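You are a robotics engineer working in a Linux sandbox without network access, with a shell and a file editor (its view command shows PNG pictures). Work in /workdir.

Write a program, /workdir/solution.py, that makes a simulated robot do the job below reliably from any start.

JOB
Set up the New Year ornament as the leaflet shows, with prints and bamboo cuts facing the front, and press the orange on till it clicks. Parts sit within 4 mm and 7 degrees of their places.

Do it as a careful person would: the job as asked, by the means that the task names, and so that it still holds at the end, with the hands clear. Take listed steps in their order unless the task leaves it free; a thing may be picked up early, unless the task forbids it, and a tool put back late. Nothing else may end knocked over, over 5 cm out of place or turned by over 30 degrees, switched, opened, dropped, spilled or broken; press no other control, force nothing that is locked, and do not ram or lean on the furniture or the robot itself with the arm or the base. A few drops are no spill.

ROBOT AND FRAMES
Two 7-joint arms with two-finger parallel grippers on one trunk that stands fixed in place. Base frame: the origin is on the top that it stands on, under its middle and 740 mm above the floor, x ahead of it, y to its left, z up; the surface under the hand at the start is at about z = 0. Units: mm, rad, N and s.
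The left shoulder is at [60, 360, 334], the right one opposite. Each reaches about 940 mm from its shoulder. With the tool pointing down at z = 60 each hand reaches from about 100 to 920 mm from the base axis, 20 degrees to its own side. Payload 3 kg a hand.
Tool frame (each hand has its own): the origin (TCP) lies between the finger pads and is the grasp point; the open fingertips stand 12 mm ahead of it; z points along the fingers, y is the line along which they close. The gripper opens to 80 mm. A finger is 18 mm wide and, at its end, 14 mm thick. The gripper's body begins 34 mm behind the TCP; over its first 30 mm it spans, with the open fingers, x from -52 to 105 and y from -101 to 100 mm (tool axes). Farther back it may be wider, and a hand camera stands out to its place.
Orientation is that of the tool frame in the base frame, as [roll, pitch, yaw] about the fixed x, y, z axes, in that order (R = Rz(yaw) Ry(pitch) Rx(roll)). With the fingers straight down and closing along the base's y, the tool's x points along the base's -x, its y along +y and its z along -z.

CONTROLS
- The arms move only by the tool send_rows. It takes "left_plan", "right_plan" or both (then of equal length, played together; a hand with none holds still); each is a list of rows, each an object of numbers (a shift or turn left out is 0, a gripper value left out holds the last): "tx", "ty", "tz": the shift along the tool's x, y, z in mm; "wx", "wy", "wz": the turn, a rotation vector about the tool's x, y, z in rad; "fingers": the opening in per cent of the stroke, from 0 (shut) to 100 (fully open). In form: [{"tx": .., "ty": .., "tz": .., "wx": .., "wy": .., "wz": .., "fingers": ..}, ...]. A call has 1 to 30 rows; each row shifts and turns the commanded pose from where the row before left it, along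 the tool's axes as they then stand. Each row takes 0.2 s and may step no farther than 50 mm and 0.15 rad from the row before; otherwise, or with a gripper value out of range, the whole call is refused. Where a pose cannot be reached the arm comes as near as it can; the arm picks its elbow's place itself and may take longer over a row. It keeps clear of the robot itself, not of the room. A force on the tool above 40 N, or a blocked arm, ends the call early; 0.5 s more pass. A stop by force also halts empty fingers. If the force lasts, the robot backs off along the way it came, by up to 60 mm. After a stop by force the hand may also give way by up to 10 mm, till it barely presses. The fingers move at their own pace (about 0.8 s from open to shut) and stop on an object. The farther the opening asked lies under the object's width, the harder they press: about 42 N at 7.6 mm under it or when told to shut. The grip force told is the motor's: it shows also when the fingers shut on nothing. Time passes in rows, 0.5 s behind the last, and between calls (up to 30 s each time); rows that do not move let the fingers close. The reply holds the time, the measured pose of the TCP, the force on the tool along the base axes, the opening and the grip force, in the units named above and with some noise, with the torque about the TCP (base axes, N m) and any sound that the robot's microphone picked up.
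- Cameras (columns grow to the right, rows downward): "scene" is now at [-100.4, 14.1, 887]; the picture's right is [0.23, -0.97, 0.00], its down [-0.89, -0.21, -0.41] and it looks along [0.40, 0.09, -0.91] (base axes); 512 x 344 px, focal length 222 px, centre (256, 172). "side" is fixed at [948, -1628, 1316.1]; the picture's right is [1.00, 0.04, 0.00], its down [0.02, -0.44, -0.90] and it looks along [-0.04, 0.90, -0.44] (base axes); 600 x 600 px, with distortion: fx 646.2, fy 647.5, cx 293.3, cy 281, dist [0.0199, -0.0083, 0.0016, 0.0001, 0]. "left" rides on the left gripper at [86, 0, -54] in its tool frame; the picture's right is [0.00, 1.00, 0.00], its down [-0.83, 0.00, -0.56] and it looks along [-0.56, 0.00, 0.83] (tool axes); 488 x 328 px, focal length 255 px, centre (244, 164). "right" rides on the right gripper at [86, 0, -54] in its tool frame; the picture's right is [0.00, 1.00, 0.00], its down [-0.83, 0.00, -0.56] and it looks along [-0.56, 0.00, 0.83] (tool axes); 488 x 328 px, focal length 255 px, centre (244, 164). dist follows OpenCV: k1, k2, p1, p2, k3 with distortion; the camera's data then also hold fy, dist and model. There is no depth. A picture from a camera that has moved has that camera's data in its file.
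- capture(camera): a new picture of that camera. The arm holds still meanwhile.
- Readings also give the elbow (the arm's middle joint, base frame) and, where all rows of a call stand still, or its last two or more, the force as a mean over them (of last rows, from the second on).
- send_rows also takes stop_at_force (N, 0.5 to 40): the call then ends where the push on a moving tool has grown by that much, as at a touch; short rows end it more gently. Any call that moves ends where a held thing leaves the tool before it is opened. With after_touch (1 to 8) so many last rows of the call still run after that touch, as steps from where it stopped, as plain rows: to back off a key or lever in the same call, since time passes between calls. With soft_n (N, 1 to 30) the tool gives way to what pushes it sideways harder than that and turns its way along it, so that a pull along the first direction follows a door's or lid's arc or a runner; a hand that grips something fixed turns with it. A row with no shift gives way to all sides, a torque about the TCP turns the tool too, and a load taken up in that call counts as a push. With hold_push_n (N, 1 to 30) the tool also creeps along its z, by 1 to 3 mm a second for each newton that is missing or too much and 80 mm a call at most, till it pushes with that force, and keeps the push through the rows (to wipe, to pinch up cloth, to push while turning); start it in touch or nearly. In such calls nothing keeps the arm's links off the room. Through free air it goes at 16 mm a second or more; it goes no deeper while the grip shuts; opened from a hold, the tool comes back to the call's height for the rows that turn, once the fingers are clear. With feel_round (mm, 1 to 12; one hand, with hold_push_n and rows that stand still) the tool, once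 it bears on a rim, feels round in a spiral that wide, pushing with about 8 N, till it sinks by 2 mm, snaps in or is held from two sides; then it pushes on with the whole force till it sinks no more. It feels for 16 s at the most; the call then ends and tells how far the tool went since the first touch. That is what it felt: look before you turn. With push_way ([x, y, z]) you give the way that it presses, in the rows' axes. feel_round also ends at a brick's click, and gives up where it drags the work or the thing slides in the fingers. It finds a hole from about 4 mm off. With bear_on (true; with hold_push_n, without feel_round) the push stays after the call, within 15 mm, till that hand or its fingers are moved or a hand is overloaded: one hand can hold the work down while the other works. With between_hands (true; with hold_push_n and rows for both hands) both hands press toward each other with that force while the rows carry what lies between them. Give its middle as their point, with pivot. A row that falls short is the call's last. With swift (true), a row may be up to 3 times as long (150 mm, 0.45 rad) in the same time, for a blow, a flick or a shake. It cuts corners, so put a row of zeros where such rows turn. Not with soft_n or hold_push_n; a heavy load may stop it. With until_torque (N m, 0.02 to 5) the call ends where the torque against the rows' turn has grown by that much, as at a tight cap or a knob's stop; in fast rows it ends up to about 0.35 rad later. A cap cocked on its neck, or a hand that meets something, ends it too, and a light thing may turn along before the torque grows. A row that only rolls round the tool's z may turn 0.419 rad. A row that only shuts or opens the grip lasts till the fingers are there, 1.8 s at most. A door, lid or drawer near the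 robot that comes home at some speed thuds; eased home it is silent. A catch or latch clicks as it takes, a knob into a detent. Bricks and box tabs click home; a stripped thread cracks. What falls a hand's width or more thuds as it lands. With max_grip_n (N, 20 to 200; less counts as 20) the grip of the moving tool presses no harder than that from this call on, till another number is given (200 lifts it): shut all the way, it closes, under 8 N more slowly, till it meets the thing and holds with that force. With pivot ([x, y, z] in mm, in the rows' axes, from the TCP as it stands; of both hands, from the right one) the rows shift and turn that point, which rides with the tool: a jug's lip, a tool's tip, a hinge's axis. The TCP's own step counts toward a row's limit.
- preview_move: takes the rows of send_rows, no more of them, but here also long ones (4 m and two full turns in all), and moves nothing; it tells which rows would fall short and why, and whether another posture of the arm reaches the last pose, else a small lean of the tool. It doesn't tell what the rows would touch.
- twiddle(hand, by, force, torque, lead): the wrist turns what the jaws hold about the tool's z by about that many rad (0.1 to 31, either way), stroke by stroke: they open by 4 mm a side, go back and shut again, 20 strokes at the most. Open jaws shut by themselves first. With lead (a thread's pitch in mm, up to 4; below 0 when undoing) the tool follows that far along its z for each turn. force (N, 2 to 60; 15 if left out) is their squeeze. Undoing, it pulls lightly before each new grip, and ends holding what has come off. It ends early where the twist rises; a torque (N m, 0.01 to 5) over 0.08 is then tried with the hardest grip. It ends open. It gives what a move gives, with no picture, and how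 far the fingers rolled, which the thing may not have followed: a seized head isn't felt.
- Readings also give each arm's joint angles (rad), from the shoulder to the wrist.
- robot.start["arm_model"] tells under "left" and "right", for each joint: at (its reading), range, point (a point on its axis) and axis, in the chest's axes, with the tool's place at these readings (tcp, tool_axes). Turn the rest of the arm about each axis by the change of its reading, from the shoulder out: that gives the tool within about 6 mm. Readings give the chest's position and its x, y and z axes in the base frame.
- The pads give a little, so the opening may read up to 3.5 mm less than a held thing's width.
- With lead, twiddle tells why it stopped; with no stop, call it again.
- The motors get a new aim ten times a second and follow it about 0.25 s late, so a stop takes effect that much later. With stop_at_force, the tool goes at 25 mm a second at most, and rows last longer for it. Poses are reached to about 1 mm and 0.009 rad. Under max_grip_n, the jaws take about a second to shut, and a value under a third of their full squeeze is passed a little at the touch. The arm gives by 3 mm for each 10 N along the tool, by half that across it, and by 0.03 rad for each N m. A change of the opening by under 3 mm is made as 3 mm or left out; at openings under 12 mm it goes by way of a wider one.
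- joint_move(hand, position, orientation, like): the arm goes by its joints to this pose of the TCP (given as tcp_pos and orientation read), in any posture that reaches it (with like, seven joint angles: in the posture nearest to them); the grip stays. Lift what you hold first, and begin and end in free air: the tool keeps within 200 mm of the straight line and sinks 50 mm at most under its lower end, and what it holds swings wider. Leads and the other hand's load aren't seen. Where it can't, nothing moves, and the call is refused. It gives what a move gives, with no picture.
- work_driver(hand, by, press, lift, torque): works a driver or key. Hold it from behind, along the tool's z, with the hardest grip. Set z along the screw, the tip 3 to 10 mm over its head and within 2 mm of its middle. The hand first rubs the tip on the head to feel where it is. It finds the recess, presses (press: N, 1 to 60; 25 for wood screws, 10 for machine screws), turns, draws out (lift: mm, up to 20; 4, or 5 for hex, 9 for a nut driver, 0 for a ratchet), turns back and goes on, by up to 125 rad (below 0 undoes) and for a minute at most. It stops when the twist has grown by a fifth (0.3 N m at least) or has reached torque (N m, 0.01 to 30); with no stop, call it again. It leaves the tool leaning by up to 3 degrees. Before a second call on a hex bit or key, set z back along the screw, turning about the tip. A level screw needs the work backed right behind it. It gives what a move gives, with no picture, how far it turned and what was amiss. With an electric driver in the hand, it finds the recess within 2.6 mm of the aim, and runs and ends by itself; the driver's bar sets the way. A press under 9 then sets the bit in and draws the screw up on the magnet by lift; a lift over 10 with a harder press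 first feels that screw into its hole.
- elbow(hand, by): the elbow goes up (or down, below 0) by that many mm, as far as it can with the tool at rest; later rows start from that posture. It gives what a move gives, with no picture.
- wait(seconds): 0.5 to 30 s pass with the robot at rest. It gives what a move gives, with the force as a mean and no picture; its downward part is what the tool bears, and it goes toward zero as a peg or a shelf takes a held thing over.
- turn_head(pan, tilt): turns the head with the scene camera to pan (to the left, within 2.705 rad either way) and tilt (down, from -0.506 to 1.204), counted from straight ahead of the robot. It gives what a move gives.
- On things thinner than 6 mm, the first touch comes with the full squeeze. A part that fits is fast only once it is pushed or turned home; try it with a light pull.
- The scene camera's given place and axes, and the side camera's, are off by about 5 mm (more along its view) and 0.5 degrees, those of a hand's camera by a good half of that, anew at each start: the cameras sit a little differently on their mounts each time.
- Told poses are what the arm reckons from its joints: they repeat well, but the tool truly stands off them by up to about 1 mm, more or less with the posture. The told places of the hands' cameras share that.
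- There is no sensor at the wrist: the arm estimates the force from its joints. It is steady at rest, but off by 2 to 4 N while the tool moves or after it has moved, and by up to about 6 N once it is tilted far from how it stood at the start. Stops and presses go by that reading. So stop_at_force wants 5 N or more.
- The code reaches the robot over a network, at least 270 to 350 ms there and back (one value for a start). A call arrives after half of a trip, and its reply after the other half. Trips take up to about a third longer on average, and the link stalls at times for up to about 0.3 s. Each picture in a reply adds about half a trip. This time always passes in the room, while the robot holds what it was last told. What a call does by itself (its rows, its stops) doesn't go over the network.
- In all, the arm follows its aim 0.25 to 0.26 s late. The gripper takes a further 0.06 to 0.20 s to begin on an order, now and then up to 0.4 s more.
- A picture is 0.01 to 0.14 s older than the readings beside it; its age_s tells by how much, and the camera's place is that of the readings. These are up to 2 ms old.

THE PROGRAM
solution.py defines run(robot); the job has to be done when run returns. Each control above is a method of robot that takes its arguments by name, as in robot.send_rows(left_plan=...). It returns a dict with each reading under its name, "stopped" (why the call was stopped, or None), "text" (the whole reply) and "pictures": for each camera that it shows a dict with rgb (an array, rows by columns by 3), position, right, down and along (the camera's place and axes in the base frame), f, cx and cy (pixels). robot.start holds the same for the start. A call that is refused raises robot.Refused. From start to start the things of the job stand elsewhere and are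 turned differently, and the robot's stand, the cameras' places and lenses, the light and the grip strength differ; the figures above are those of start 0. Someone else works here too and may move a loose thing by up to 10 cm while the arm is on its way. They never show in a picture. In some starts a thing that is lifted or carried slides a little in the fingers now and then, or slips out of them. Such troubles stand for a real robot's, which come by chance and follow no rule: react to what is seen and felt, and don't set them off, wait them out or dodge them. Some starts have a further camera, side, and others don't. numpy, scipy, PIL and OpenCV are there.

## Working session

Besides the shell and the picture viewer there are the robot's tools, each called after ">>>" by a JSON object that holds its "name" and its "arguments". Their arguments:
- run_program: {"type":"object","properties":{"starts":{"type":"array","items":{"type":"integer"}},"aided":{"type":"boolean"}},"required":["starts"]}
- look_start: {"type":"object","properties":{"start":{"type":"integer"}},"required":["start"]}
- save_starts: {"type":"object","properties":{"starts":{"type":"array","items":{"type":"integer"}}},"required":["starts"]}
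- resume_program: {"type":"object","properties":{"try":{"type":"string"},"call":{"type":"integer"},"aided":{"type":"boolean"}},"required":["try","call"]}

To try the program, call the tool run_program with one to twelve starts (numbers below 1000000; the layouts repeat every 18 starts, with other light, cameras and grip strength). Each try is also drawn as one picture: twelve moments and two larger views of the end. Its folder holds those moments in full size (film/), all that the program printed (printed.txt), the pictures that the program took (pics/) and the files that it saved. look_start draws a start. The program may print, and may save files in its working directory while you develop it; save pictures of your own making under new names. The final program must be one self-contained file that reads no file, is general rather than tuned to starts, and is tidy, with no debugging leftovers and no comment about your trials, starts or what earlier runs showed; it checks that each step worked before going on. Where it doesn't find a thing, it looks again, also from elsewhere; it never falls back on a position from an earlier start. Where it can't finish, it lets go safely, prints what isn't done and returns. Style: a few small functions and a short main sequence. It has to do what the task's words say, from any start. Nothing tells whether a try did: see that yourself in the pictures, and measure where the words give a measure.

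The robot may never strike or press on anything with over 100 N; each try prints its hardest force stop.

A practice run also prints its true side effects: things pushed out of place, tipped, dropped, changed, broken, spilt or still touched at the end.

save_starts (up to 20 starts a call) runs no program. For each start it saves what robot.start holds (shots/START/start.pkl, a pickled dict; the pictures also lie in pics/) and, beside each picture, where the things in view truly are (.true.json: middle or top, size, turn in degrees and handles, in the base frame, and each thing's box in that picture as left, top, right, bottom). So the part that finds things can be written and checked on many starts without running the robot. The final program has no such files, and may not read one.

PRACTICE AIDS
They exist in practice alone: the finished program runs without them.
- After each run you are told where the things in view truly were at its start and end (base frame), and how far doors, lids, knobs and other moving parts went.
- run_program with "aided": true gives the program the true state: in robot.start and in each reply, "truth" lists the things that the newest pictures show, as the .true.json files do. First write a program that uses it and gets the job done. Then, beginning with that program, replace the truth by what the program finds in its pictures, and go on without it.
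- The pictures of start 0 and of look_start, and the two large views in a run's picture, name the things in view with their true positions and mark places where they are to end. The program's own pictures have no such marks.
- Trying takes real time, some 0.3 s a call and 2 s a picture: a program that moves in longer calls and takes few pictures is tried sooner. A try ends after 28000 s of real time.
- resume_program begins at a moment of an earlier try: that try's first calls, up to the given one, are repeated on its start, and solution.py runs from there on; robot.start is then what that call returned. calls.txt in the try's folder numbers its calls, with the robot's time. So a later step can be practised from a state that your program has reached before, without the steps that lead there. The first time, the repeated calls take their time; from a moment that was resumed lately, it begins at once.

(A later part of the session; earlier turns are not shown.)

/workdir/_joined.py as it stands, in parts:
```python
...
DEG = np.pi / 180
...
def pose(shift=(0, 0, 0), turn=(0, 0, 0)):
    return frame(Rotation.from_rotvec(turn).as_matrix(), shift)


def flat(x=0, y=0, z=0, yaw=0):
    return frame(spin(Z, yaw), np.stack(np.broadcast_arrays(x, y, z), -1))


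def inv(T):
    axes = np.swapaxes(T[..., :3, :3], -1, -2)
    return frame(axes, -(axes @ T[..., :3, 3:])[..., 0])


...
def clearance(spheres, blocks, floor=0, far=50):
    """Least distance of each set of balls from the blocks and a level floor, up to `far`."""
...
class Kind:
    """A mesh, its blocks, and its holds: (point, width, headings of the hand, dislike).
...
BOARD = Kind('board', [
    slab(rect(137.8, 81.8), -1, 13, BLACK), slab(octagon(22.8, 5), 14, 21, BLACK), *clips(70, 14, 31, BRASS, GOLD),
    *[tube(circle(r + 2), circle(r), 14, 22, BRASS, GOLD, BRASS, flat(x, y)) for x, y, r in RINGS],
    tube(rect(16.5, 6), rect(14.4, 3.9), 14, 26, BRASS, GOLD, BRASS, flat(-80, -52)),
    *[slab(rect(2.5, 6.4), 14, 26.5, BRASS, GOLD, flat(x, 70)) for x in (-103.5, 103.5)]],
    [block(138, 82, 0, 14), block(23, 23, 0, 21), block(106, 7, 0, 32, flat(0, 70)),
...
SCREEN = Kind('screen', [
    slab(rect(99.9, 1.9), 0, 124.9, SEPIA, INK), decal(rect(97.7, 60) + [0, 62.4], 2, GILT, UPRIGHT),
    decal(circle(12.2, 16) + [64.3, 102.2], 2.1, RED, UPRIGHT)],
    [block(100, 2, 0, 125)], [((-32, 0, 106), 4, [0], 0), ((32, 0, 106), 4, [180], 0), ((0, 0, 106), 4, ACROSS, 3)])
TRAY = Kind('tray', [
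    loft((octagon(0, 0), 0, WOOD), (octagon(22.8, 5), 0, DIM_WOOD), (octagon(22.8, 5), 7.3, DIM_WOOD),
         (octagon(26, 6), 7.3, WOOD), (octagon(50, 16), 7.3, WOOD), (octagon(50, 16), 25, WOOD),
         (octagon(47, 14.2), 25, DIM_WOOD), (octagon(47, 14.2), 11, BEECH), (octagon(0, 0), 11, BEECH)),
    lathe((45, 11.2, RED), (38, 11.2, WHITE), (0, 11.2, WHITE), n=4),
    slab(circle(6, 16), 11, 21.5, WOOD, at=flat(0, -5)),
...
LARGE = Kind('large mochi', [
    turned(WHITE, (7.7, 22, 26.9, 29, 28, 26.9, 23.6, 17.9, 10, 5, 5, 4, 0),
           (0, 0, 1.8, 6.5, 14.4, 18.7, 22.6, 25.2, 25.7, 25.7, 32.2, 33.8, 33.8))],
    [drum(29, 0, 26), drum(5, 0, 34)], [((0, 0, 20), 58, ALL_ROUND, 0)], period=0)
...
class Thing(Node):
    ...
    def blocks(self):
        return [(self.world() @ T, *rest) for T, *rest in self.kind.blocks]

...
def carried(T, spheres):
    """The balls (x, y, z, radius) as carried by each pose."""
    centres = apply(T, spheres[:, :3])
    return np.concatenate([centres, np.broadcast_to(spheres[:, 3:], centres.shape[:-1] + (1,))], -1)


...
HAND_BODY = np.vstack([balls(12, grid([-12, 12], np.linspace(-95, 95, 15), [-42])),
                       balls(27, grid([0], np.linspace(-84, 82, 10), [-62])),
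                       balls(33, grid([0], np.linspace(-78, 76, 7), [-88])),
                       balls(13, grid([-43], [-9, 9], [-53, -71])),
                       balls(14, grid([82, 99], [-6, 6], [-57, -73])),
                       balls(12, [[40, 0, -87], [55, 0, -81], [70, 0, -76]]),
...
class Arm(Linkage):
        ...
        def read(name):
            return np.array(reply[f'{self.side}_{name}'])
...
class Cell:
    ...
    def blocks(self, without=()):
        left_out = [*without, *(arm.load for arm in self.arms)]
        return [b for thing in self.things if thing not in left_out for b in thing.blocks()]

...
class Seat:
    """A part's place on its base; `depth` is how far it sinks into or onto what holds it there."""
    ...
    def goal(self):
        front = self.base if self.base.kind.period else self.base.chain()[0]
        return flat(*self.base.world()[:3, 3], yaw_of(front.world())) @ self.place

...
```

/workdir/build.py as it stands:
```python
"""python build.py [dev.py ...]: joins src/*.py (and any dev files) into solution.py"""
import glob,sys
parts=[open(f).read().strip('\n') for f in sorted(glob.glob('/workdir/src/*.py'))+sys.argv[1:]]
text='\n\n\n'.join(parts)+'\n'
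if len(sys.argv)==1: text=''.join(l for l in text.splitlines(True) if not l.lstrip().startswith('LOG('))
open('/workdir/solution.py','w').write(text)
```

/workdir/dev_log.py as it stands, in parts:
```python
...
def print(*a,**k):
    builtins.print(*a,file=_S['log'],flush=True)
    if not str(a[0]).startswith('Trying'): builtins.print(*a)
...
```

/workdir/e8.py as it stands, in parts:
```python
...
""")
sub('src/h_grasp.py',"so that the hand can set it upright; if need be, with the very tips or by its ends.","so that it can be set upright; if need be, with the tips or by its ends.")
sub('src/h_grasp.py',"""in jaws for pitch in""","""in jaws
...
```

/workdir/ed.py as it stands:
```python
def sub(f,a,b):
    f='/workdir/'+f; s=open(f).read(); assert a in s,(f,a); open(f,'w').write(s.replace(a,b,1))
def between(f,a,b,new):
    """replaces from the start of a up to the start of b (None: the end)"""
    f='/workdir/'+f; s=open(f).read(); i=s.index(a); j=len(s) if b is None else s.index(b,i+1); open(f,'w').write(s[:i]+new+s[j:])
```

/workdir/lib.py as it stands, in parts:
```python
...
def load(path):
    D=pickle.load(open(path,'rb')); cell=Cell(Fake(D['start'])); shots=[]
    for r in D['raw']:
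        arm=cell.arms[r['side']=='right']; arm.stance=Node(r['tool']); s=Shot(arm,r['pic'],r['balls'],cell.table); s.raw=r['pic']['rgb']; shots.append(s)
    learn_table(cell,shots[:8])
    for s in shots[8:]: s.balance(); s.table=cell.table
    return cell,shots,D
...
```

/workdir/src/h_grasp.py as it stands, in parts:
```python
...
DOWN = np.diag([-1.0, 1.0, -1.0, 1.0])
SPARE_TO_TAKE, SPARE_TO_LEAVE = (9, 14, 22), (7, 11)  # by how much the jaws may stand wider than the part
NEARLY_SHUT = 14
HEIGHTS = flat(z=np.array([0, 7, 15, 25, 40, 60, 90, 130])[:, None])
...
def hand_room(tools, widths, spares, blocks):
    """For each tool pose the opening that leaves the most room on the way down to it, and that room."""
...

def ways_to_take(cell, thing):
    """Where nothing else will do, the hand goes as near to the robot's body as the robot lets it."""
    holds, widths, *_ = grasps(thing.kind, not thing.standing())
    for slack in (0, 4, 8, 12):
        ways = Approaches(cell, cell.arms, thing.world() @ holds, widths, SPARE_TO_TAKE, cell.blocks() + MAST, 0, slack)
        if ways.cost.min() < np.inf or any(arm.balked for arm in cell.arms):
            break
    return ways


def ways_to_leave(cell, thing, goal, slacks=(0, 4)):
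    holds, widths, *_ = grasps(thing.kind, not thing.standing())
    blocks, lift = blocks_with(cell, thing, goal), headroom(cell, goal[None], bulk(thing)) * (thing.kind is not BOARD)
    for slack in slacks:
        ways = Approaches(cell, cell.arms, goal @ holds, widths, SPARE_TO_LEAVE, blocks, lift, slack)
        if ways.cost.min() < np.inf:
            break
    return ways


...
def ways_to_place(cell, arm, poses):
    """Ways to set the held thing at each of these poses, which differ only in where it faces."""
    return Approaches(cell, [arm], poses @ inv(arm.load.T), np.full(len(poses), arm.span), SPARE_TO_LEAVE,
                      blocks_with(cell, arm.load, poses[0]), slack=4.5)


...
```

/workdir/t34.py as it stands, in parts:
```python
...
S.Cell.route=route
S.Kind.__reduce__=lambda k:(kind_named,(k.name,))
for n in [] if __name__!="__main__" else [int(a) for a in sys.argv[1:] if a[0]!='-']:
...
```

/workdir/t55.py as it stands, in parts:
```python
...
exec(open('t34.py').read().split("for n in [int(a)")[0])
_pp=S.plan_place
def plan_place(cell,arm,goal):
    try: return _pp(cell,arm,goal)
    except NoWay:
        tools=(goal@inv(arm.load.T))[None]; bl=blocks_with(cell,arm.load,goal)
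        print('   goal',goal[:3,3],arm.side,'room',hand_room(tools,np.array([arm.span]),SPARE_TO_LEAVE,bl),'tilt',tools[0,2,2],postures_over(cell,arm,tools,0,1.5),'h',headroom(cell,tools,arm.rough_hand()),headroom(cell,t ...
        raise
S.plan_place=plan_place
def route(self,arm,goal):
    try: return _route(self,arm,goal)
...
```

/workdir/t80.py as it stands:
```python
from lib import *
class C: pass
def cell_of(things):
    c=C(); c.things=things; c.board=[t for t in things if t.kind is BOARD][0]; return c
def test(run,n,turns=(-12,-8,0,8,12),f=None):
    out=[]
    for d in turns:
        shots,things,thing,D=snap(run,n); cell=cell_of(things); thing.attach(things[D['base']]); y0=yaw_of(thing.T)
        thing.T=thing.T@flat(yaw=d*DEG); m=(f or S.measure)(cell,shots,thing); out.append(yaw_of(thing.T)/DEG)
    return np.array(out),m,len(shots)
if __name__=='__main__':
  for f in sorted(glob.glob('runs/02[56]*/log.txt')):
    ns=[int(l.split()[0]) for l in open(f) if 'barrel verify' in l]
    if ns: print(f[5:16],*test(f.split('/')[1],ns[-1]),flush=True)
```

```bash
cd /workdir && export OMP_NUM_THREADS=1 OPENBLAS_NUM_THREADS=1 && python - <<'E'
from ed import sub
f='src/h_grasp.py'
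sub(f,"SPARE_TO_TAKE, SPARE_TO_LEAVE = (9, 14, 22), (7, 11)  # by how much the jaws may stand wider than the part","SPARE_TO_TAKE = 9, 14, 22  # by how much the jaws may stand wider than the part")
sub(f,'''def ways_to_take(cell, thing):''','''def spare_to_leave(thing):
    """By how much the jaws may open to let go. Within the tray's rim they would wedge if they opened too far."""
    return (4, 7, 11) if thing.kind is LARGE else (7, 11)


def ways_to_take(cell, thing):''')
sub(f,"widths, SPARE_TO_LEAVE, blocks, lift, slack)","widths, spare_to_leave(thing), blocks, lift, slack)")
sub(f,"np.full(len(poses), arm.span), SPARE_TO_LEAVE,","np.full(len(poses), arm.span), spare_to_leave(arm.load),")
E
grep -n "SPARE\|spare_to" src/*.py; awk 'length>120 && !/LOG\(/' src/*.py
cat > t152.py <<'E'
"""opening and room by heading for the large mochi in the tray"""
from lib import *
tray=Thing(TRAY,flat(0,0,50.7)); m=Thing(LARGE,flat(0,-5,61.7)); B=tray.blocks()+m.blocks()
for dz in (-2,0,2,4):
  for pitch in (0,10,30):
    H=np.arange(0,60,10)
    tools=np.array([m.T@flat(0,0,20+dz,(h+90)*DEG)@pose(turn=(0,-pitch*DEG,0))@DOWN for h in H])
    o,r=hand_room(tools,np.full(len(H),58.),spare_to_leave(m),B)
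    print(dz,pitch,o,r)
E
python t152.py
cat > t153.py <<'E'
import sys
exec(open('t34.py').read().replace("S.Kind.__reduce__","""_pp=S.plan_place
def pp(cell,arm,goal):
    q,o=_pp(cell,arm,goal)
    if arm.load.kind is LARGE:
        R=inv(arm.load.T); T=goal@R; scr=[t for t in cell.things if t.kind is SCREEN][0]
        print('   heading %.0f pitch %.0f open %.0f screen room %.1f'%((np.arctan2(R[1,1],R[0,1])/DEG+90)%180-90,np.arccos(-R[2,2])/DEG,o,clearance(carried(HEIGHTS@T[None],HAND_BODY),scr.blocks(),far=20).min()))
    return q,o
S.plan_place=pp
S.Kind.__reduce__"""))
E
(timeout 560 python t153.py 0 1 2 3 4 5 6 7 8 > o4.txt 2>&1 &) ; timeout 560 python t153.py 15 9 10 11 12 13 14 16 17 > o5.txt 2>&1; sleep 5; uniq o4.txt; uniq o5.txt
```

```text
src/h_grasp.py:4:SPARE_TO_TAKE = 9, 14, 22  # by how much the jaws may stand wider than the part
src/h_grasp.py:84:def spare_to_leave(thing):
src/h_grasp.py:93:        ways = Approaches(cell, cell.arms, thing.world() @ holds, widths, SPARE_TO_TAKE, cell.blocks() + MAST, 0, slack)
src/h_grasp.py:103:        ways = Approaches(cell, cell.arms, goal @ holds, widths, spare_to_leave(thing), blocks, lift, slack)
src/h_grasp.py:147:    return Approaches(cell, [arm], poses @ inv(arm.load.T), np.full(len(poses), arm.span), spare_to_leave(arm.load),
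src/h_grasp.py:180:                               np.tile(widths[good], len(poses)), SPARE_TO_TAKE, cell.blocks([thing]))
-2 0 [62. 62. 62. 65. 69. 62.] [1.35 1.18 2.   3.18 4.59 2.  ]
-2 10 [62. 62. 62. 65. 69. 62.] [1.13 1.02 2.   3.14 4.65 2.  ]
-2 30 [62. 62. 62. 65. 65. 62.] [1.   1.1  1.73 2.17 3.5  2.  ]
0 0 [62. 62. 62. 65. 69. 65.] [2.   1.8  2.   3.5  5.22 2.31]
0 10 [62. 62. 62. 65. 69. 65.] [1.87 1.58 2.   3.14 4.93 2.58]
0 30 [62. 62. 62. 65. 69. 65.] [1.32 1.42 1.96 2.38 3.87 2.84]
2 0 [62. 62. 62. 65. 69. 65.] [2.   1.81 2.   3.5  5.22 2.31]
2 10 [62. 62. 62. 65. 69. 65.] [2.   1.7  2.   3.24 5.01 3.21]
2 30 [62. 62. 62. 65. 69. 65.] [2.   2.   2.   3.12 4.49 3.5 ]
4 0 [62. 62. 62. 65. 69. 65.] [2.   2.   2.   3.5  5.49 2.68]
4 10 [62. 62. 62. 65. 69. 65.] [2.   2.   2.   3.5  5.47 3.37]
4 30 [62. 62. 65. 65. 69. 69.] [2.   2.   2.55 3.5  5.48 3.62]
layout 0
   None shift from [237. 103.] 134 to [249.5   81.35] 109 force [0. 0. 0.]
   heading -30 pitch 10 open 65 screen room 9.5
   bamboo aside to [440. 200.]
   386 moves, 159 s
layout 1
Trying another view, as no clear way.
   heading 30 pitch 10 open 65 screen room 9.6
   340 moves, 65 s
layout 2
   heading 30 pitch 10 open 65 screen room 9.6
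   386 moves, 46 s
layout 3
   None shift from [419.  36.] 2 to [397.35  48.5 ] 2 force [0. 0. 0.]
   heading 30 pitch 0 open 65 screen room 3.2
   350 moves, 45 s
layout 4
   heading 30 pitch 10 open 65 screen room 9.6
   359 moves, 36 s
layout 5
   heading -30 pitch 20 open 65 screen room 16.2
   barrel aside to [400. 240.]
   385 moves, 51 s
layout 6
   heading -30 pitch 10 open 65 screen room 9.5
   heading 30 pitch 10 open 65 screen room 9.5
Trying another view, as no clear way.
   370 moves, 47 s
layout 7
   None shift from [166. 121.] -84 to [306. 121.] -84 force [0. 0. 0.]
   heading 30 pitch 0 open 65 screen room 3.1
Trying another view, as no clear way.
   372 moves, 93 s
layout 8
layout 15
   heading 30 pitch 0 open 65 screen room 3.2
   370 moves, 41 s
layout 9
   heading 30 pitch 0 open 65 screen room 3.1
   353 moves, 39 s
layout 10
   heading 30 pitch 10 open 65 screen room 9.6
   356 moves, 40 s
layout 11
   None shift from [240. 138.] -171 to [265. 138.] -146 force [0. 0. 0.]
   heading -40 pitch 30 open 69 screen room 8.0
   barrel aside to [600. -80.]
   392 moves, 106 s
layout 12
   None shift from [254. -71.] -6 to [292.11 -49.  ] -18 force [0. 0. 0.]
   heading 30 pitch 10 open 65 screen room 9.4
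   bamboo aside to [360. 160.]
   402 moves, 146 s
layout 13
   heading 30 pitch 10 open 65 screen room 9.5
   344 moves, 36 s
layout 14
   heading 30 pitch 0 open 65 screen room 3.2
   barrel aside to [400. 120.]
   429 moves, 58 s
layout 16
   heading -40 pitch 40 open 69 screen room 13.6
   357 moves, 33 s
layout 17
   heading 30 pitch 0 open 65 screen room 3.1
   358 moves, 41 s
```

```bash
cd /workdir && export OMP_NUM_THREADS=1 OPENBLAS_NUM_THREADS=1 && cat t132.py; python t132.py "03[3-7]_*" 2>&1 | tail -50
```

```text
from t92 import *
from t80 import cell_of
for run in sorted(sum([glob.glob('runs/'+a) for a in sys.argv[1:]],[])):
    run=run[5:]; R=[]; F=[]
    for l in open(f'runs/{run}/log.txt'):
        if any(w+' verify ' in l for w in('mochi','orange','bamboo')):
            n=int(l.split()[0]); shots,things,thing,D=snap(run,n); cell=cell_of(things); sc=[t for t in things if t.kind is SCREEN][0]; sc.attach(cell.board); sc.T=flat(0,70,14)
            m=measure(cell,shots,sc); R.append([sc.T[1,3]-70,sc.T[1,2]*57,apply(sc.T,sc.shape.middle)[1]-70])
    g=[' '.join(l.split()[5:11:5]) for l in open(f'runs/{run}/log.txt') if 'screen gripped' in l]
    if R: print(run[9:],int(run[9:])%18,g[-1],np.median(R,0).round(1),flush=True)
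123 15 right 10 [-0.  -0.1 -0.1]
124 16 right 10 [-0.1 -0.1 -0.2]
125 17 right 10 [-0.3  3.1  3.2]
126 0 right 10 [-0.3 -0.1 -0.5]
127 1 right 10 [ 0.6 -0.2  0.4]
128 2 right 10 [ 0.3 -0.1  0.2]
129 3 right 10 [ 0.2 -0.1  0. ]
130 4 right 10 [-0.3  3.3  3.1]
131 5 left 10 [-0.2  3.4  3.5]
132 6 right 10 [ 0.2 -0.2 -0. ]
133 7 left 10 [ 0.2 -0.1  0.1]
134 8 left 10 [ 0.2 -0.1 -0.1]
Traceback (most recent call last):
  File "/workdir/t132.py", line 10, in <module>
    if R: print(run[9:],int(run[9:])%18,g[-1],np.median(R,0).round(1),flush=True)
                                        ~^^^^
IndexError: list index out of range
```

```bash
cd /workdir && export OMP_NUM_THREADS=1 OPENBLAS_NUM_THREADS=1 && cat > t154.py <<'E'
"""the mock with a screen that leans forward"""
exec(open('t153.py').read().replace("_pp=S.plan_place","""_acc=S.Seat.accept
def acc(s):
    _acc(s)
    if s.thing.kind is SCREEN and s.base.kind is BOARD: s.thing.T=flat(0,70,14)@pose(turn=X*3.4*DEG)
S.Seat.accept=acc
_pp=S.plan_place"""))
E
(python t154.py 0 1 2 3 4 5 6 7 8 > o4.txt 2>&1 &) ; (python t154.py 15 9 10 11 12 13 14 16 17 > o5.txt 2>&1 &); sleep 575; uniq o4.txt; uniq o5.txt
```

```text
layout 0
   None shift from [237. 103.] 134 to [249.5   81.35] 109 force [0. 0. 0.]
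   heading 0 pitch 0 open 62 screen room 9.8
Trying another view, as no clear way.
   bamboo aside to [440. 200.]
   399 moves, 160 s
layout 1
Trying another view, as no clear way.
   heading 20 pitch 0 open 62 screen room 9.4
   338 moves, 65 s
layout 2
   heading 30 pitch 10 open 65 screen room 2.3
   387 moves, 41 s
layout 3
   None shift from [419.  36.] 2 to [397.35  48.5 ] 2 force [0. 0. 0.]
   heading 20 pitch 0 open 62 screen room 9.3
   341 moves, 42 s
layout 4
   heading 30 pitch 10 open 65 screen room 2.3
   372 moves, 38 s
layout 5
   heading -30 pitch 20 open 65 screen room 8.8
   barrel aside to [400. 240.]
   389 moves, 47 s
layout 6
   heading 30 pitch 10 open 65 screen room 2.2
Trying another view, as no clear way.
   363 moves, 44 s
layout 7
   None shift from [166. 121.] -84 to [306. 121.] -84 force [0. 0. 0.]
   heading 30 pitch 10 open 65 screen room 2.2
Trying another view, as no clear way.
   381 moves, 100 s
layout 8
   heading -30 pitch 20 open 65 screen room 8.9
   358 moves, 31 s
layout 15
   heading 20 pitch 0 open 62 screen room 9.3
   367 moves, 38 s
layout 9
   heading 20 pitch 0 open 62 screen room 9.3
   351 moves, 33 s
layout 10
   heading 30 pitch 10 open 65 screen room 2.3
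   352 moves, 36 s
layout 11
   None shift from [240. 138.] -171 to [265. 138.] -146 force [0. 0. 0.]
   heading -40 pitch 40 open 69 screen room 6.3
   barrel aside to [600. -80.]
   400 moves, 101 s
layout 12
   None shift from [254. -71.] -6 to [292.11 -49.  ] -18 force [0. 0. 0.]
   heading 30 pitch 10 open 65 screen room 2.2
   bamboo aside to [360. 160.]
   403 moves, 133 s
layout 13
   heading 20 pitch 0 open 62 screen room 9.3
   357 moves, 33 s
layout 14
   heading 20 pitch 0 open 62 screen room 9.4
   barrel aside to [280.  80.]
   422 moves, 57 s
layout 16
   heading -40 pitch 40 open 69 screen room 6.3
   354 moves, 34 s
layout 17
   heading 20 pitch 0 open 62 screen room 9.3
   370 moves, 44 s
```

```bash
cd /workdir && pkill -f t154.py; python build.py && python -c "import ast;ast.parse(open('/workdir/solution.py').read())" && grep -c "LOG" solution.py; awk 'length>120' solution.py | wc -l; cp -r src old/src_039; cp solution.py old/solution_039.py; grep -n "spare_to_leave" solution.py
```

```text
0
0
1478:def spare_to_leave(thing):
1497:        ways = Approaches(cell, cell.arms, goal @ holds, widths, spare_to_leave(thing), blocks, lift, slack)
1541:    return Approaches(cell, [arm], poses @ inv(arm.load.T), np.full(len(poses), arm.span), spare_to_leave(arm.load),
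```

>>> {"name": "run_program", "arguments": {"starts": [177,189,190,191,192,193,194,195,196,197,198,199]}}

```text
start 177: the program ran to its end; ended at 1325 s after 727 calls; force stops 0; side effects: none; picture: runs/039_start177/film.png
truly, at the start (base frame, mm): lacquer board middle [320.0, 130.0, 16.0], turned -90.0 degrees; offering stand foot middle [259.0, 329.0, 22.0], turned -177.0 degrees; offering tray middle [307.0, 603.0, 15.0], turned 138.0 degrees; large mochi middle [466.0, 192.0, 17.0], turned -35.0 degrees; small mochi middle [463.0, 581.0, 15.0], turned -173.0 degrees; straw tub middle [230.0, -271.0, 17.0], turned 6.0 degrees; bamboo bundle middle [331.0, -82.0, 50.0], turned -88.0 degrees; bamboo bundle middle [397.0, -155.0, 50.0], turned -97.0 degrees; sake barrel middle [185.0, -11.0, 18.0], turned -171.0 degrees; gold screen middle [503.0, -168.0, 71.0], turned -91.0 degrees; red fan middle [444.0, -117.0, 61.0], turned -91.0 degrees; greeting plaque middle [442.0, -227.0, 41.0], turned -91.0 degrees; toy orange middle [381.0, 342.0, 12.0], turned -165.0 degrees; leaflet middle [634.0, 353.0, 133.0], turned -86.0 degrees; ornament holder middle [473.0, -167.0, 14.0], turned -91.0 degrees
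truly, at the end (base frame, mm): lacquer board middle [320.0, 130.0, 16.0], turned -90.0 degrees; offering stand foot middle [320.0, 131.0, 36.0], turned 180.0 degrees; offering tray middle [320.0, 131.0, 65.0], turned -90.0 degrees; large mochi middle [316.0, 131.0, 79.0], turned 143.0 degrees; small mochi middle [317.0, 131.0, 102.0], turned -55.0 degrees; straw tub middle [338.0, 30.0, 31.0], turned -117.0 degrees; bamboo bundle middle [338.0, 29.0, 69.0], turned -90.0 degrees; straw tub middle [338.0, 230.0, 31.0], turned -60.0 degrees; bamboo bundle middle [337.0, 230.0, 69.0], turned -90.0 degrees; gold screen middle [390.0, 130.0, 77.0], turned -90.0 degrees; red fan middle [358.0, 131.0, 115.0], turned -90.0 degrees; greeting plaque middle [268.0, 210.0, 47.0], turned -90.0 degrees; toy orange middle [317.0, 131.0, 121.0], turned 114.0 degrees
Trying another view, as the right arm has no clear way.

start 189: the program ran to its end; ended at 1300 s after 710 calls; force stops 0; side effects: none; picture: runs/039_start189/film.png
truly, at the start (base frame, mm): lacquer board middle [372.0, 83.0, 16.0], turned -95.0 degrees; offering stand foot middle [409.0, 307.0, 22.0], turned 36.0 degrees; offering tray middle [294.0, 426.0, 15.0], turned -108.0 degrees; large mochi middle [177.0, 218.0, 17.0], turned 171.0 degrees; small mochi middle [520.0, 81.0, 15.0], turned -13.0 degrees; straw tub middle [543.0, -4.0, 17.0], turned 116.0 degrees; bamboo bundle middle [405.0, -104.0, 50.0], turned -94.0 degrees; straw tub middle [157.0, 40.0, 17.0], turned 147.0 degrees; bamboo bundle middle [398.0, -237.0, 50.0], turned -141.0 degrees; sake barrel middle [353.0, -120.0, 18.0], turned -119.0 degrees; gold screen middle [585.0, -219.0, 71.0], turned -79.0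 degrees; red fan middle [517.0, -181.0, 61.0], turned -79.0 degrees; greeting plaque middle [538.0, -290.0, 41.0], turned -79.0 degrees; toy orange middle [538.0, 243.0, 12.0], turned 75.0 degrees; leaflet middle [688.0, 298.0, 133.0], turned -90.0 degrees; ornament holder middle [556.0, -225.0, 14.0], turned -79.0 degrees
truly, at the end (base frame, mm): lacquer board middle [372.0, 83.0, 16.0], turned -95.0 degrees; offering stand foot middle [373.0, 83.0, 36.0], turned 84.0 degrees; offering tray middle [373.0, 83.0, 65.0], turned -96.0 degrees; large mochi middle [369.0, 84.0, 79.0], turned 102.0 degrees; small mochi middle [370.0, 85.0, 102.0], turned -165.0 degrees; straw tub middle [400.0, 180.0, 31.0], turned -160.0 degrees; bamboo bundle middle [380.0, -19.0, 69.0], turned -97.0 degrees; bamboo bundle middle [400.0, 180.0, 69.0], turned -95.0 degrees; sake barrel middle [315.0, 8.0, 32.0], turned -97.0 degrees; gold screen middle [442.0, 76.0, 77.0], turned -95.0 degrees; red fan middle [411.0, 80.0, 115.0], turned -96.0 degrees; greeting plaque middle [328.0, 167.0, 47.0], turned -95.0 degrees; toy orange middle [370.0, 85.0, 121.0], turned 59.0 degrees
Trying again, as joint_move was refused: it found no way there; nothing moved.

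start 190: the program ran to its end; ended at 1388 s after 776 calls; force stops 0; side effects: none; picture: runs/039_start190/film.png
truly, at the start (base frame, mm): lacquer board middle [358.0, 68.0, 16.0], turned -19.0 degrees; offering stand foot middle [353.0, 278.0, 22.0], turned 171.0 degrees; offering tray middle [191.0, 521.0, 15.0], turned 166.0 degrees; large mochi middle [256.0, 257.0, 17.0], turned 129.0 degrees; small mochi middle [515.0, 283.0, 15.0], turned 34.0 degrees; straw tub middle [115.0, -174.0, 17.0], turned -88.0 degrees; bamboo bundle middle [329.0, -115.0, 50.0], turned -100.0 degrees; straw tub middle [201.0, -214.0, 17.0], turned 130.0 degrees; bamboo bundle middle [307.0, -180.0, 50.0], turned -163.0 degrees; sake barrel middle [575.0, -216.0, 18.0], turned 107.0 degrees; gold screen middle [482.0, -252.0, 71.0], turned -86.0 degrees; red fan middle [419.0, -206.0, 61.0], turned -86.0 degrees; greeting plaque middle [426.0, -316.0, 41.0], turned -86.0 degrees; toy orange middle [442.0, 400.0, 12.0], turned -79.0 degrees; leaflet middle [683.0, 308.0, 133.0], turned -90.0 degrees; ornament holder middle [452.0, -254.0, 14.0], turned -86.0 degrees
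truly, at the end (base frame, mm): lacquer board middle [358.0, 68.0, 16.0], turned -19.0 degrees; offering stand foot middle [358.0, 68.0, 36.0], turned 161.0 degrees; offering tray middle [358.0, 67.0, 65.0], turned -19.0 degrees; large mochi middle [355.0, 63.0, 79.0], turned 87.0 degrees; small mochi middle [355.0, 63.0, 102.0], turned 77.0 degrees; straw tub middle [269.0, 118.0, 31.0], turned 32.0 degrees; bamboo bundle middle [269.0, 118.0, 69.0], turned -19.0 degrees; straw tub middle [458.0, 53.0, 31.0], turned 98.0 degrees; bamboo bundle middle [459.0, 53.0, 69.0], turned -18.0 degrees; sake barrel middle [417.0, -5.0, 32.0], turned -18.0 degrees; gold screen middle [380.0, 135.0, 77.0], turned -19.0 degrees; red fan middle [369.0, 101.0, 115.0], turned -19.0 degrees; greeting plaque middle [265.0, 46.0, 47.0], turned -19.0 degrees; toy orange middle [355.0, 63.0, 121.0], turned -173.0 degrees
Trying again, as the foot is not where it was.
Trying again, as the small mochi is not where it was.

start 191: the program ran to its end; ended at 1502 s after 805 calls; force stops 0; side effects: none; picture: runs/039_start191/film.png
truly, at the start (base frame, mm): lacquer board middle [240.0, 138.0, 16.0], turned -171.0 degrees; offering stand foot middle [291.0, 340.0, 22.0], turned -172.0 degrees; offering tray middle [187.0, 552.0, 15.0], turned 25.0 degrees; large mochi middle [497.0, 379.0, 17.0], turned -125.0 degrees; small mochi middle [433.0, 203.0, 15.0], turned -1.0 degrees; straw tub middle [550.0, 90.0, 17.0], turned 2.0 degrees; bamboo bundle middle [286.0, -45.0, 50.0], turned -66.0 degrees; straw tub middle [133.0, -99.0, 17.0], turned 148.0 degrees; bamboo bundle middle [296.0, -136.0, 50.0], turned -94.0 degrees; sake barrel middle [194.0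, -217.0, 18.0], turned -161.0 degrees; gold screen middle [467.0, -165.0, 71.0], turned -90.0 degrees; red fan middle [407.0, -115.0, 61.0], turned -90.0 degrees; greeting plaque middle [408.0, -225.0, 41.0], turned -90.0 degrees; toy orange middle [411.0, 439.0, 12.0], turned -159.0 degrees; leaflet middle [683.0, 274.0, 133.0], turned -91.0 degrees; ornament holder middle [437.0, -165.0, 14.0], turned -90.0 degrees
truly, at the end (base frame, mm): lacquer board middle [265.0, 138.0, 16.0], turned -146.0 degrees; offering stand foot middle [265.0, 138.0, 36.0], turned -56.0 degrees; offering tray middle [264.0, 139.0, 65.0], turned -146.0 degrees; large mochi middle [261.0, 143.0, 79.0], turned 90.0 degrees; small mochi middle [261.0, 143.0, 102.0], turned 58.0 degrees; straw tub middle [358.0, 179.0, 31.0], turned -136.0 degrees; bamboo bundle middle [193.0, 67.0, 69.0], turned -145.0 degrees; straw tub middle [193.0, 67.0, 31.0], turned -39.0 degrees; bamboo bundle middle [358.0, 179.0, 69.0], turned -146.0 degrees; sake barrel middle [171.0, 134.0, 32.0], turned -146.0 degrees; gold screen middle [305.0, 80.0, 77.0], turned -146.0 degrees; red fan middle [285.0, 108.0, 115.0], turned -146.0 degrees; greeting plaque middle [302.0, 225.0, 47.0], turned -146.0 degrees; toy orange middle [261.0, 143.0, 121.0], turned 49.0 degrees

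start 192: the program ran to its end; ended at 1507 s after 807 calls; force stops 0; side effects: none; picture: runs/039_start192/film.png
truly, at the start (base frame, mm): lacquer board middle [254.0, -71.0, 16.0], turned -6.0 degrees; offering stand foot middle [312.0, 96.0, 22.0], turned -30.0 degrees; offering tray middle [472.0, 391.0, 15.0], turned -35.0 degrees; large mochi middle [219.0, 293.0, 17.0], turned -119.0 degrees; small mochi middle [214.0, 101.0, 15.0], turned -134.0 degrees; straw tub middle [548.0, -237.0, 17.0], turned 55.0 degrees; bamboo bundle middle [379.0, -247.0, 50.0], turned -99.0 degrees; straw tub middle [159.0, -235.0, 17.0], turned -160.0 degrees; bamboo bundle middle [311.0, -265.0, 50.0], turned -137.0 degrees; sake barrel middle [561.0, -299.0, 18.0], turned -38.0 degrees; gold screen middle [490.0, -320.0, 71.0], turned -90.0 degrees; red fan middle [430.0, -270.0, 61.0], turned -90.0 degrees; greeting plaque middle [430.0, -380.0, 41.0], turned -90.0 degrees; leaflet middle [586.0, 78.0, 133.0], turned -102.0 degrees; ornament holder middle [460.0, -320.0, 14.0], turned -90.0 degrees
truly, at the end (base frame, mm): lacquer board middle [293.0, -49.0, 16.0], turned -17.0 degrees; offering stand foot middle [292.0, -49.0, 36.0], turned -17.0 degrees; offering tray middle [293.0, -49.0, 65.0], turned -17.0 degrees; large mochi middle [292.0, -53.0, 79.0], turned -161.0 degrees; small mochi middle [292.0, -52.0, 102.0], turned 58.0 degrees; straw tub middle [203.0, -3.0, 31.0], turned 15.0 degrees; bamboo bundle middle [202.0, -3.0, 69.0], turned -19.0 degrees; straw tub middle [393.0, -63.0, 31.0], turned 127.0 degrees; bamboo bundle middle [393.0, -62.0, 69.0], turned -17.0 degrees; sake barrel middle [354.0, -122.0, 32.0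], turned -17.0 degrees; gold screen middle [315.0, 17.0, 77.0], turned -18.0 degrees; red fan middle [304.0, -12.0, 115.0], turned -17.0 degrees; greeting plaque middle [201.0, -75.0, 47.0], turned -17.0 degrees; toy orange middle [292.0, -52.0, 121.0], turned 124.0 degrees

start 193: the program ran to its end; ended at 1441 s after 784 calls; force stops 0; side effects: none; picture: runs/039_start193/film.png
truly, at the start (base frame, mm): lacquer board middle [349.0, 154.0, 16.0], turned -88.0 degrees; offering stand foot middle [480.0, 382.0, 22.0], turned -123.0 degrees; offering tray middle [346.0, 543.0, 15.0], turned -61.0 degrees; large mochi middle [528.0, 262.0, 17.0], turned -5.0 degrees; small mochi middle [486.0, 90.0, 15.0], turned -59.0 degrees; straw tub middle [182.0, 177.0, 17.0], turned -46.0 degrees; bamboo bundle middle [254.0, -123.0, 50.0], turned -95.0 degrees; straw tub middle [198.0, 88.0, 17.0], turned -59.0 degrees; bamboo bundle middle [300.0, -118.0, 50.0], turned -160.0 degrees; sake barrel middle [599.0, -148.0, 18.0], turned 61.0 degrees; gold screen middle [472.0, -177.0, 71.0], turned -92.0 degrees; red fan middle [415.0, -124.0, 61.0], turned -92.0 degrees; greeting plaque middle [410.0, -234.0, 41.0], turned -92.0 degrees; leaflet middle [697.0, 305.0, 133.0], turned -92.0 degrees; ornament holder middle [442.0, -175.0, 14.0], turned -92.0 degrees
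truly, at the end (base frame, mm): lacquer board middle [349.0, 155.0, 16.0], turned -88.0 degrees; offering stand foot middle [349.0, 155.0, 36.0], turned 92.0 degrees; offering tray middle [348.0, 155.0, 65.0], turned -88.0 degrees; large mochi middle [343.0, 155.0, 79.0], turned 54.0 degrees; small mochi middle [342.0, 156.0, 102.0], turned -157.0 degrees; straw tub middle [370.0, 54.0, 31.0], turned -126.0 degrees; bamboo bundle middle [369.0, 55.0, 69.0], turned -89.0 degrees; straw tub middle [363.0, 255.0, 31.0], turned -10.0 degrees; bamboo bundle middle [363.0, 255.0, 69.0], turned -89.0 degrees; sake barrel middle [301.0, 74.0, 32.0], turned -87.0 degrees; gold screen middle [418.0, 158.0, 77.0], turned -88.0 degrees; red fan middle [386.0, 156.0, 115.0], turned -88.0 degrees; greeting plaque middle [295.0, 233.0, 47.0], turned -88.0 degrees; toy orange middle [342.0, 156.0, 121.0], turned 67.0 degrees
Trying again, as the foot is not where it was.
Trying another view, as joint_move was refused: it found no way there; nothing moved.
Trying another view, as joint_move was refused: it found no way there; nothing moved.

start 194: the program ran to its end; ended at 1071 s after 570 calls; force stops 0; side effects: ny tub1 is still touched; picture: runs/039_start194/film.png
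truly, at the start (base frame, mm): lacquer board middle [357.0, -121.0, 16.0], turned 8.0 degrees; offering stand foot middle [200.0, 58.0, 22.0], turned 104.0 degrees; offering tray middle [418.0, 266.0, 15.0], turned -113.0 degrees; large mochi middle [511.0, 97.0, 17.0], turned -157.0 degrees; small mochi middle [249.0, 212.0, 15.0], turned 32.0 degrees; straw tub middle [203.0, -354.0, 17.0], turned 108.0 degrees; bamboo bundle middle [300.0, -344.0, 50.0], turned -29.0 degrees; straw tub middle [260.0, -544.0, 17.0], turned -3.0 degrees; bamboo bundle middle [275.0, -409.0, 50.0], turned -140.0 degrees; sake barrel middle [182.0, -544.0, 18.0], turned 143.0 degrees; gold screen middle [488.0, -381.0, 71.0], turned -98.0 degrees; red fan middle [436.0, -323.0, 61.0], turned -98.0 degrees; greeting plaque middle [420.0, -432.0, 41.0], turned -98.0 degrees; toy orange middle [307.0, 67.0, 12.0], turned -58.0 degrees; leaflet middle [702.0, 88.0, 133.0], turned -89.0 degrees; ornament holder middle [458.0, -377.0, 14.0], turned -98.0 degrees
truly, at the end (base frame, mm): lacquer board middle [357.0, -121.0, 16.0], turned 8.0 degrees; offering stand foot middle [357.0, -121.0, 36.0], turned 8.0 degrees; offering tray middle [358.0, -121.0, 65.0], turned 8.0 degrees; large mochi middle [359.0, -126.0, 79.0], turned 143.0 degrees; small mochi middle [359.0, -126.0, 102.0], turned 122.0 degrees; straw tub middle [203.0, -353.0, 97.0], turned 111.0 degrees; bamboo bundle middle [360.0, 121.0, 50.0], turned 141.0 degrees; straw tub middle [256.0, -117.0, 31.0], turned -89.0 degrees; bamboo bundle middle [275.0, -409.0, 50.0], turned -140.0 degrees; sake barrel middle [182.0, -544.0, 18.0], turned 143.0 degrees; gold screen middle [347.0, -52.0, 77.0], turned 8.0 degrees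; red fan middle [353.0, -84.0, 115.0], turned 8.0 degrees; greeting plaque middle [420.0, -432.0, 41.0], turned -98.0 degrees; toy orange middle [359.0, -126.0, 121.0], turned -96.0 degrees; ornament holder middle [458.0, -377.0, 14.0], turned -98.0 degrees
Trying again, as the tray is not where it was.
Trying again, as the left hand fell short.
Trying again, as the left hand fell short.
Trying again, as the left hand fell short.
Trying again, as the left hand fell short.
Trying again, as the left hand fell short.
Trying again, as the left hand fell short.
Trying again, as the left hand fell short.
Trying again, as the left hand fell short.
Trying again, as the left hand fell short.
Trying again, as the left hand fell short.
Trying again, as the left hand fell short.
Trying again, as the left hand fell short.
Trying again, as the left hand fell short.
Not done, as the left hand fell short: tub, bamboo, bamboo, barrel, plaque
Trying again, as the left hand fell short.
Trying again, as the left hand fell short.
Trying again, as the left hand fell short.
The hands are not parked, as the left hand fell short.

start 195: the program ran to its end; ended at 6390 s after 2579 calls; force stops 0; side effects: ny large on the floor; picture: runs/039_start195/film.png
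truly, at the start (base frame, mm): lacquer board middle [320.0, 130.0, 16.0], turned -90.0 degrees; offering stand foot middle [259.0, 329.0, 22.0], turned -177.0 degrees; offering tray middle [307.0, 603.0, 15.0], turned 138.0 degrees; large mochi middle [466.0, 192.0, 17.0], turned -35.0 degrees; small mochi middle [463.0, 580.0, 15.0], turned -173.0 degrees; straw tub middle [230.0, -271.0, 17.0], turned 6.0 degrees; bamboo bundle middle [331.0, -82.0, 50.0], turned -88.0 degrees; straw tub middle [186.0, 132.0, 17.0], turned -46.0 degrees; bamboo bundle middle [397.0, -155.0, 50.0], turned -97.0 degrees; sake barrel middle [185.0, -11.0, 18.0], turned -171.0 degrees; gold screen middle [503.0, -168.0, 71.0], turned -91.0 degrees; red fan middle [444.0, -117.0, 61.0], turned -91.0 degrees; greeting plaque middle [442.0, -227.0, 41.0], turned -91.0 degrees; toy orange middle [381.0, 342.0, 12.0], turned -165.0 degrees; ornament holder middle [473.0, -167.0, 14.0], turned -91.0 degrees; leaflet middle [634.0, 353.0, 133.0], turned -86.0 degrees
truly, at the end (base frame, mm): lacquer board middle [320.0, 130.0, 16.0], turned -90.0 degrees; offering stand foot middle [320.0, 131.0, 36.0], turned 180.0 degrees; offering tray middle [320.0, 131.0, 66.0], turned -91.0 degrees; large mochi middle [234.0, -526.0, -723.0], turned -126.0 degrees; small mochi middle [463.0, 580.0, 15.0], turned -173.0 degrees; straw tub middle [200.0, -160.0, 17.0], turned 173.0 degrees; bamboo bundle middle [331.0, -82.0, 50.0], turned -88.0 degrees; straw tub middle [186.0, 132.0, 17.0], turned -46.0 degrees; bamboo bundle middle [397.0, -155.0, 50.0], turned -97.0 degrees; sake barrel middle [185.0, -11.0, 18.0], turned -171.0 degrees; gold screen middle [390.0, 131.0, 77.0], turned -90.0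 degrees; red fan middle [443.0, -117.0, 61.0], turned -91.0 degrees; greeting plaque middle [441.0, -227.0, 41.0], turned -91.0 degrees; toy orange middle [381.0, 342.0, 12.0], turned -165.0 degrees
Trying again, as the large mochi does not go into its place.
Trying again, as the large mochi is not where it was.
Trying again, as the right arm was stopped (right hand): the held thing left the tool; the commanded pose is now the measured one.
Trying again, as the right arm was stopped (right hand): the held thing left the tool; the commanded pose is now the measured one.
Trying again, as no hand has room for the large mochi.
Trying again, as the large mochi is nowhere to be seen.
Trying another view, as joint_move was refused: it found no way there; nothing moved.
Trying again, as no hand has room for the large mochi.
Trying again, as no hand has room for the large mochi.
Trying again, as no hand has room for the large mochi.
Trying again, as no hand has room for the large mochi.
Trying another view, as the right arm has no clear way.
Trying another view, as joint_move was refused: it found no way there; nothing moved.
Trying again, as the tub is not where it was.
Trying again, as the tub is not where it was.
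Trying again, as the tub is not where it was.
Not done, as no hand has room for the large mochi: large mochi, fan, small mochi, orange, tub, tub, bamboo, bamboo, barrel, plaque

start 196: the program ran to its end; ended at 1586 s after 844 calls; force stops 0; side effects: none; picture: runs/039_start196/film.png
truly, at the start (base frame, mm): lacquer board middle [414.0, 126.0, 16.0], turned 173.0 degrees; offering stand foot middle [282.0, 330.0, 22.0], turned -95.0 degrees; offering tray middle [206.0, 505.0, 15.0], turned 9.0 degrees; large mochi middle [390.0, 475.0, 17.0], turned -127.0 degrees; small mochi middle [155.0, 203.0, 15.0], turned 17.0 degrees; straw tub middle [261.0, -156.0, 17.0], turned 159.0 degrees; bamboo bundle middle [278.0, -7.0, 50.0], turned -66.0 degrees; straw tub middle [228.0, 186.0, 17.0], turned -143.0 degrees; bamboo bundle middle [300.0, -64.0, 50.0], turned -138.0 degrees; sake barrel middle [196.0, -37.0, 18.0], turned -100.0 degrees; gold screen middle [494.0, -176.0, 71.0], turned -102.0 degrees; red fan middle [445.0, -114.0, 61.0], turned -102.0 degrees; greeting plaque middle [422.0, -222.0, 41.0], turned -102.0 degrees; toy orange middle [304.0, 527.0, 12.0], turned -9.0 degrees; leaflet middle [695.0, 370.0, 133.0], turned -83.0 degrees; ornament holder middle [464.0, -169.0, 14.0], turned -102.0 degrees
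truly, at the end (base frame, mm): lacquer board middle [414.0, 126.0, 16.0], turned 173.0 degrees; offering stand foot middle [414.0, 125.0, 36.0], turned -7.0 degrees; offering tray middle [415.0, 125.0, 65.0], turned 173.0 degrees; large mochi middle [415.0, 130.0, 79.0], turned -116.0 degrees; small mochi middle [415.0, 130.0, 102.0], turned 113.0 degrees; straw tub middle [313.0, 120.0, 31.0], turned -107.0 degrees; bamboo bundle middle [511.0, 96.0, 69.0], turned 173.0 degrees; straw tub middle [511.0, 96.0, 31.0], turned -85.0 degrees; bamboo bundle middle [313.0, 121.0, 69.0], turned 171.0 degrees; sake barrel middle [341.0, 185.0, 32.0], turned 173.0 degrees; gold screen middle [405.0, 57.0, 77.0], turned 173.0 degrees; red fan middle [410.0, 87.0, 115.0], turned 173.0 degrees; greeting plaque middle [500.0, 168.0, 47.0], turned 173.0 degrees; toy orange middle [415.0, 130.0, 121.0], turned -12.0 degrees
Trying again, as the barrel is not where it was.
Trying again, as the plaque is not where it was.

start 197: the program ran to its end; ended at 1394 s after 772 calls; force stops 0; side effects: none; picture: runs/039_start197/film.png
truly, at the start (base frame, mm): lacquer board middle [353.0, 12.0, 16.0], turned -94.0 degrees; offering stand foot middle [540.0, -51.0, 22.0], turned -125.0 degrees; offering tray middle [501.0, 324.0, 15.0], turned 105.0 degrees; large mochi middle [139.0, 168.0, 17.0], turned -64.0 degrees; small mochi middle [521.0, 53.0, 15.0], turned -51.0 degrees; straw tub middle [273.0, -323.0, 17.0], turned -2.0 degrees; bamboo bundle middle [244.0, -257.0, 50.0], turned -41.0 degrees; straw tub middle [231.0, -416.0, 17.0], turned 146.0 degrees; bamboo bundle middle [414.0, -345.0, 50.0], turned -103.0 degrees; sake barrel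 middle [151.0, 24.0, 18.0], turned 114.0 degrees; gold screen middle [565.0, -241.0, 71.0], turned -80.0 degrees; red fan middle [497.0, -202.0, 61.0], turned -80.0 degrees; greeting plaque middle [516.0, -310.0, 41.0], turned -80.0 degrees; toy orange middle [371.0, 318.0, 12.0], turned -45.0 degrees; leaflet middle [710.0, 145.0, 133.0], turned -93.0 degrees; ornament holder middle [535.0, -246.0, 14.0], turned -80.0 degrees
truly, at the end (base frame, mm): lacquer board middle [353.0, 12.0, 16.0], turned -94.0 degrees; offering stand foot middle [352.0, 12.0, 36.0], turned -95.0 degrees; offering tray middle [353.0, 12.0, 65.0], turned -94.0 degrees; large mochi middle [347.0, 13.0, 79.0], turned -111.0 degrees; small mochi middle [347.0, 14.0, 102.0], turned 131.0 degrees; straw tub middle [363.0, -89.0, 31.0], turned -113.0 degrees; bamboo bundle middle [363.0, -89.0, 69.0], turned -94.0 degrees; straw tub middle [378.0, 110.0, 31.0], turned -91.0 degrees; bamboo bundle middle [378.0, 111.0, 69.0], turned -94.0 degrees; sake barrel middle [297.0, -64.0, 32.0], turned -94.0 degrees; gold screen middle [422.0, 7.0, 77.0], turned -94.0 degrees; red fan middle [390.0, 9.0, 115.0], turned -94.0 degrees; greeting plaque middle [307.0, 96.0, 47.0], turned -94.0 degrees; toy orange middle [347.0, 14.0, 121.0], turned -147.0 degrees
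Trying again, as the foot is not where it was.
Trying another view, as the right arm has no clear way.

start 198: the program ran to its end; ended at 2239 s after 1113 calls; force stops 0; side effects: none; picture: runs/039_start198/film.png
truly, at the start (base frame, mm): lacquer board middle [237.0, 103.0, 16.0], turned 134.0 degrees; offering stand foot middle [373.0, 465.0, 22.0], turned -117.0 degrees; offering tray middle [219.0, 346.0, 15.0], turned 119.0 degrees; large mochi middle [464.0, 295.0, 17.0], turned -24.0 degrees; small mochi middle [248.0, 544.0, 15.0], turned -31.0 degrees; straw tub middle [586.0, -82.0, 17.0], turned -31.0 degrees; bamboo bundle middle [274.0, -147.0, 50.0], turned -79.0 degrees; straw tub middle [298.0, -339.0, 17.0], turned -119.0 degrees; bamboo bundle middle [233.0, -220.0, 50.0], turned -162.0 degrees; sake barrel middle [577.0, -204.0, 18.0], turned 145.0 degrees; gold screen middle [486.0, -228.0, 71.0], turned -87.0 degrees; red fan middle [423.0, -181.0, 61.0], turned -87.0 degrees; greeting plaque middle [429.0, -291.0, 41.0], turned -87.0 degrees; toy orange middle [440.0, 376.0, 12.0], turned -154.0 degrees; leaflet middle [677.0, 204.0, 133.0], turned -102.0 degrees; ornament holder middle [456.0, -230.0, 14.0], turned -87.0 degrees
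truly, at the end (base frame, mm): lacquer board middle [257.0, 34.0, 16.0], turned 138.0 degrees; offering stand foot middle [257.0, 34.0, 36.0], turned 138.0 degrees; offering tray middle [258.0, 34.0, 65.0], turned 138.0 degrees; large mochi middle [261.0, 38.0, 79.0], turned 76.0 degrees; small mochi middle [261.0, 39.0, 102.0], turned -85.0 degrees; straw tub middle [320.0, -47.0, 31.0], turned 24.0 degrees; bamboo bundle middle [171.0, 88.0, 69.0], turned 136.0 degrees; straw tub middle [171.0, 88.0, 31.0], turned -2.0 degrees; bamboo bundle middle [320.0, -46.0, 69.0], turned 137.0 degrees; sake barrel middle [231.0, 124.0, 32.0], turned 137.0 degrees; gold screen middle [210.0, -18.0, 77.0], turned 138.0 degrees; red fan middle [233.0, 6.0, 115.0], turned 138.0 degrees; greeting plaque middle [351.0, 18.0, 47.0], turned 138.0 degrees; toy orange middle [261.0, 39.0, 121.0], turned -16.0 degrees
Trying again, as the board is not where it was.
Trying again, as joint_move was refused: it found no way there; nothing moved.
Trying again, as the bamboo is not where it was.
Trying another view, as the left arm has no clear way.
Trying again, as the barrel is not where it was.
Trying again, as the barrel is not where it was.

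start 199: the program ran to its end; ended at 2115 s after 1059 calls; force stops 0; side effects: none; picture: runs/039_start199/film.png
truly, at the start (base frame, mm): lacquer board middle [345.0, 164.0, 16.0], turned -99.0 degrees; offering stand foot middle [505.0, 140.0, 22.0], turned -22.0 degrees; offering tray middle [226.0, 422.0, 15.0], turned 59.0 degrees; large mochi middle [559.0, 248.0, 17.0], turned 92.0 degrees; small mochi middle [474.0, 515.0, 15.0], turned 101.0 degrees; straw tub middle [166.0, 18.0, 17.0], turned -146.0 degrees; bamboo bundle middle [294.0, -84.0, 50.0], turned -80.0 degrees; straw tub middle [187.0, -103.0, 17.0], turned -59.0 degrees; bamboo bundle middle [368.0, -160.0, 50.0], turned -124.0 degrees; sake barrel middle [251.0, -38.0, 18.0], turned 94.0 degrees; gold screen middle [559.0, -175.0, 71.0], turned -75.0 degrees; red fan middle [488.0, -142.0, 61.0], turned -75.0 degrees; greeting plaque middle [517.0, -248.0, 41.0], turned -75.0 degrees; toy orange middle [412.0, 354.0, 12.0], turned -52.0 degrees; leaflet middle [718.0, 320.0, 133.0], turned -89.0 degrees; ornament holder middle [530.0, -182.0, 14.0], turned -75.0 degrees
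truly, at the end (base frame, mm): lacquer board middle [345.0, 164.0, 16.0], turned -99.0 degrees; offering stand foot middle [345.0, 164.0, 36.0], turned -9.0 degrees; offering tray middle [345.0, 164.0, 65.0], turned -100.0 degrees; large mochi middle [341.0, 166.0, 79.0], turned 89.0 degrees; small mochi middle [341.0, 166.0, 102.0], turned -128.0 degrees; straw tub middle [379.0, 259.0, 31.0], turned -99.0 degrees; bamboo bundle middle [347.0, 62.0, 69.0], turned -100.0 degrees; straw tub middle [347.0, 63.0, 31.0], turned -46.0 degrees; bamboo bundle middle [379.0, 259.0, 69.0], turned -101.0 degrees; sake barrel middle [283.0, 93.0, 32.0], turned -99.0 degrees; gold screen middle [417.0, 151.0, 77.0], turned -99.0 degrees; red fan middle [383.0, 158.0, 115.0], turned -100.0 degrees; greeting plaque middle [307.0, 251.0, 47.0], turned -99.0 degrees; toy orange middle [341.0, 166.0, 121.0], turned -155.0 degrees
Trying another view, as the left arm has no clear way.
Trying another view, as the left arm has no clear way.
Trying another view, as the left arm has no clear way.
Trying again, as the bamboo is not where it was.
Trying again, as the bamboo is not where it was.
Trying again, as the bamboo is not where it was.
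Trying again, as the left hand fell short.
Trying again, as the bamboo is not where it was.
```

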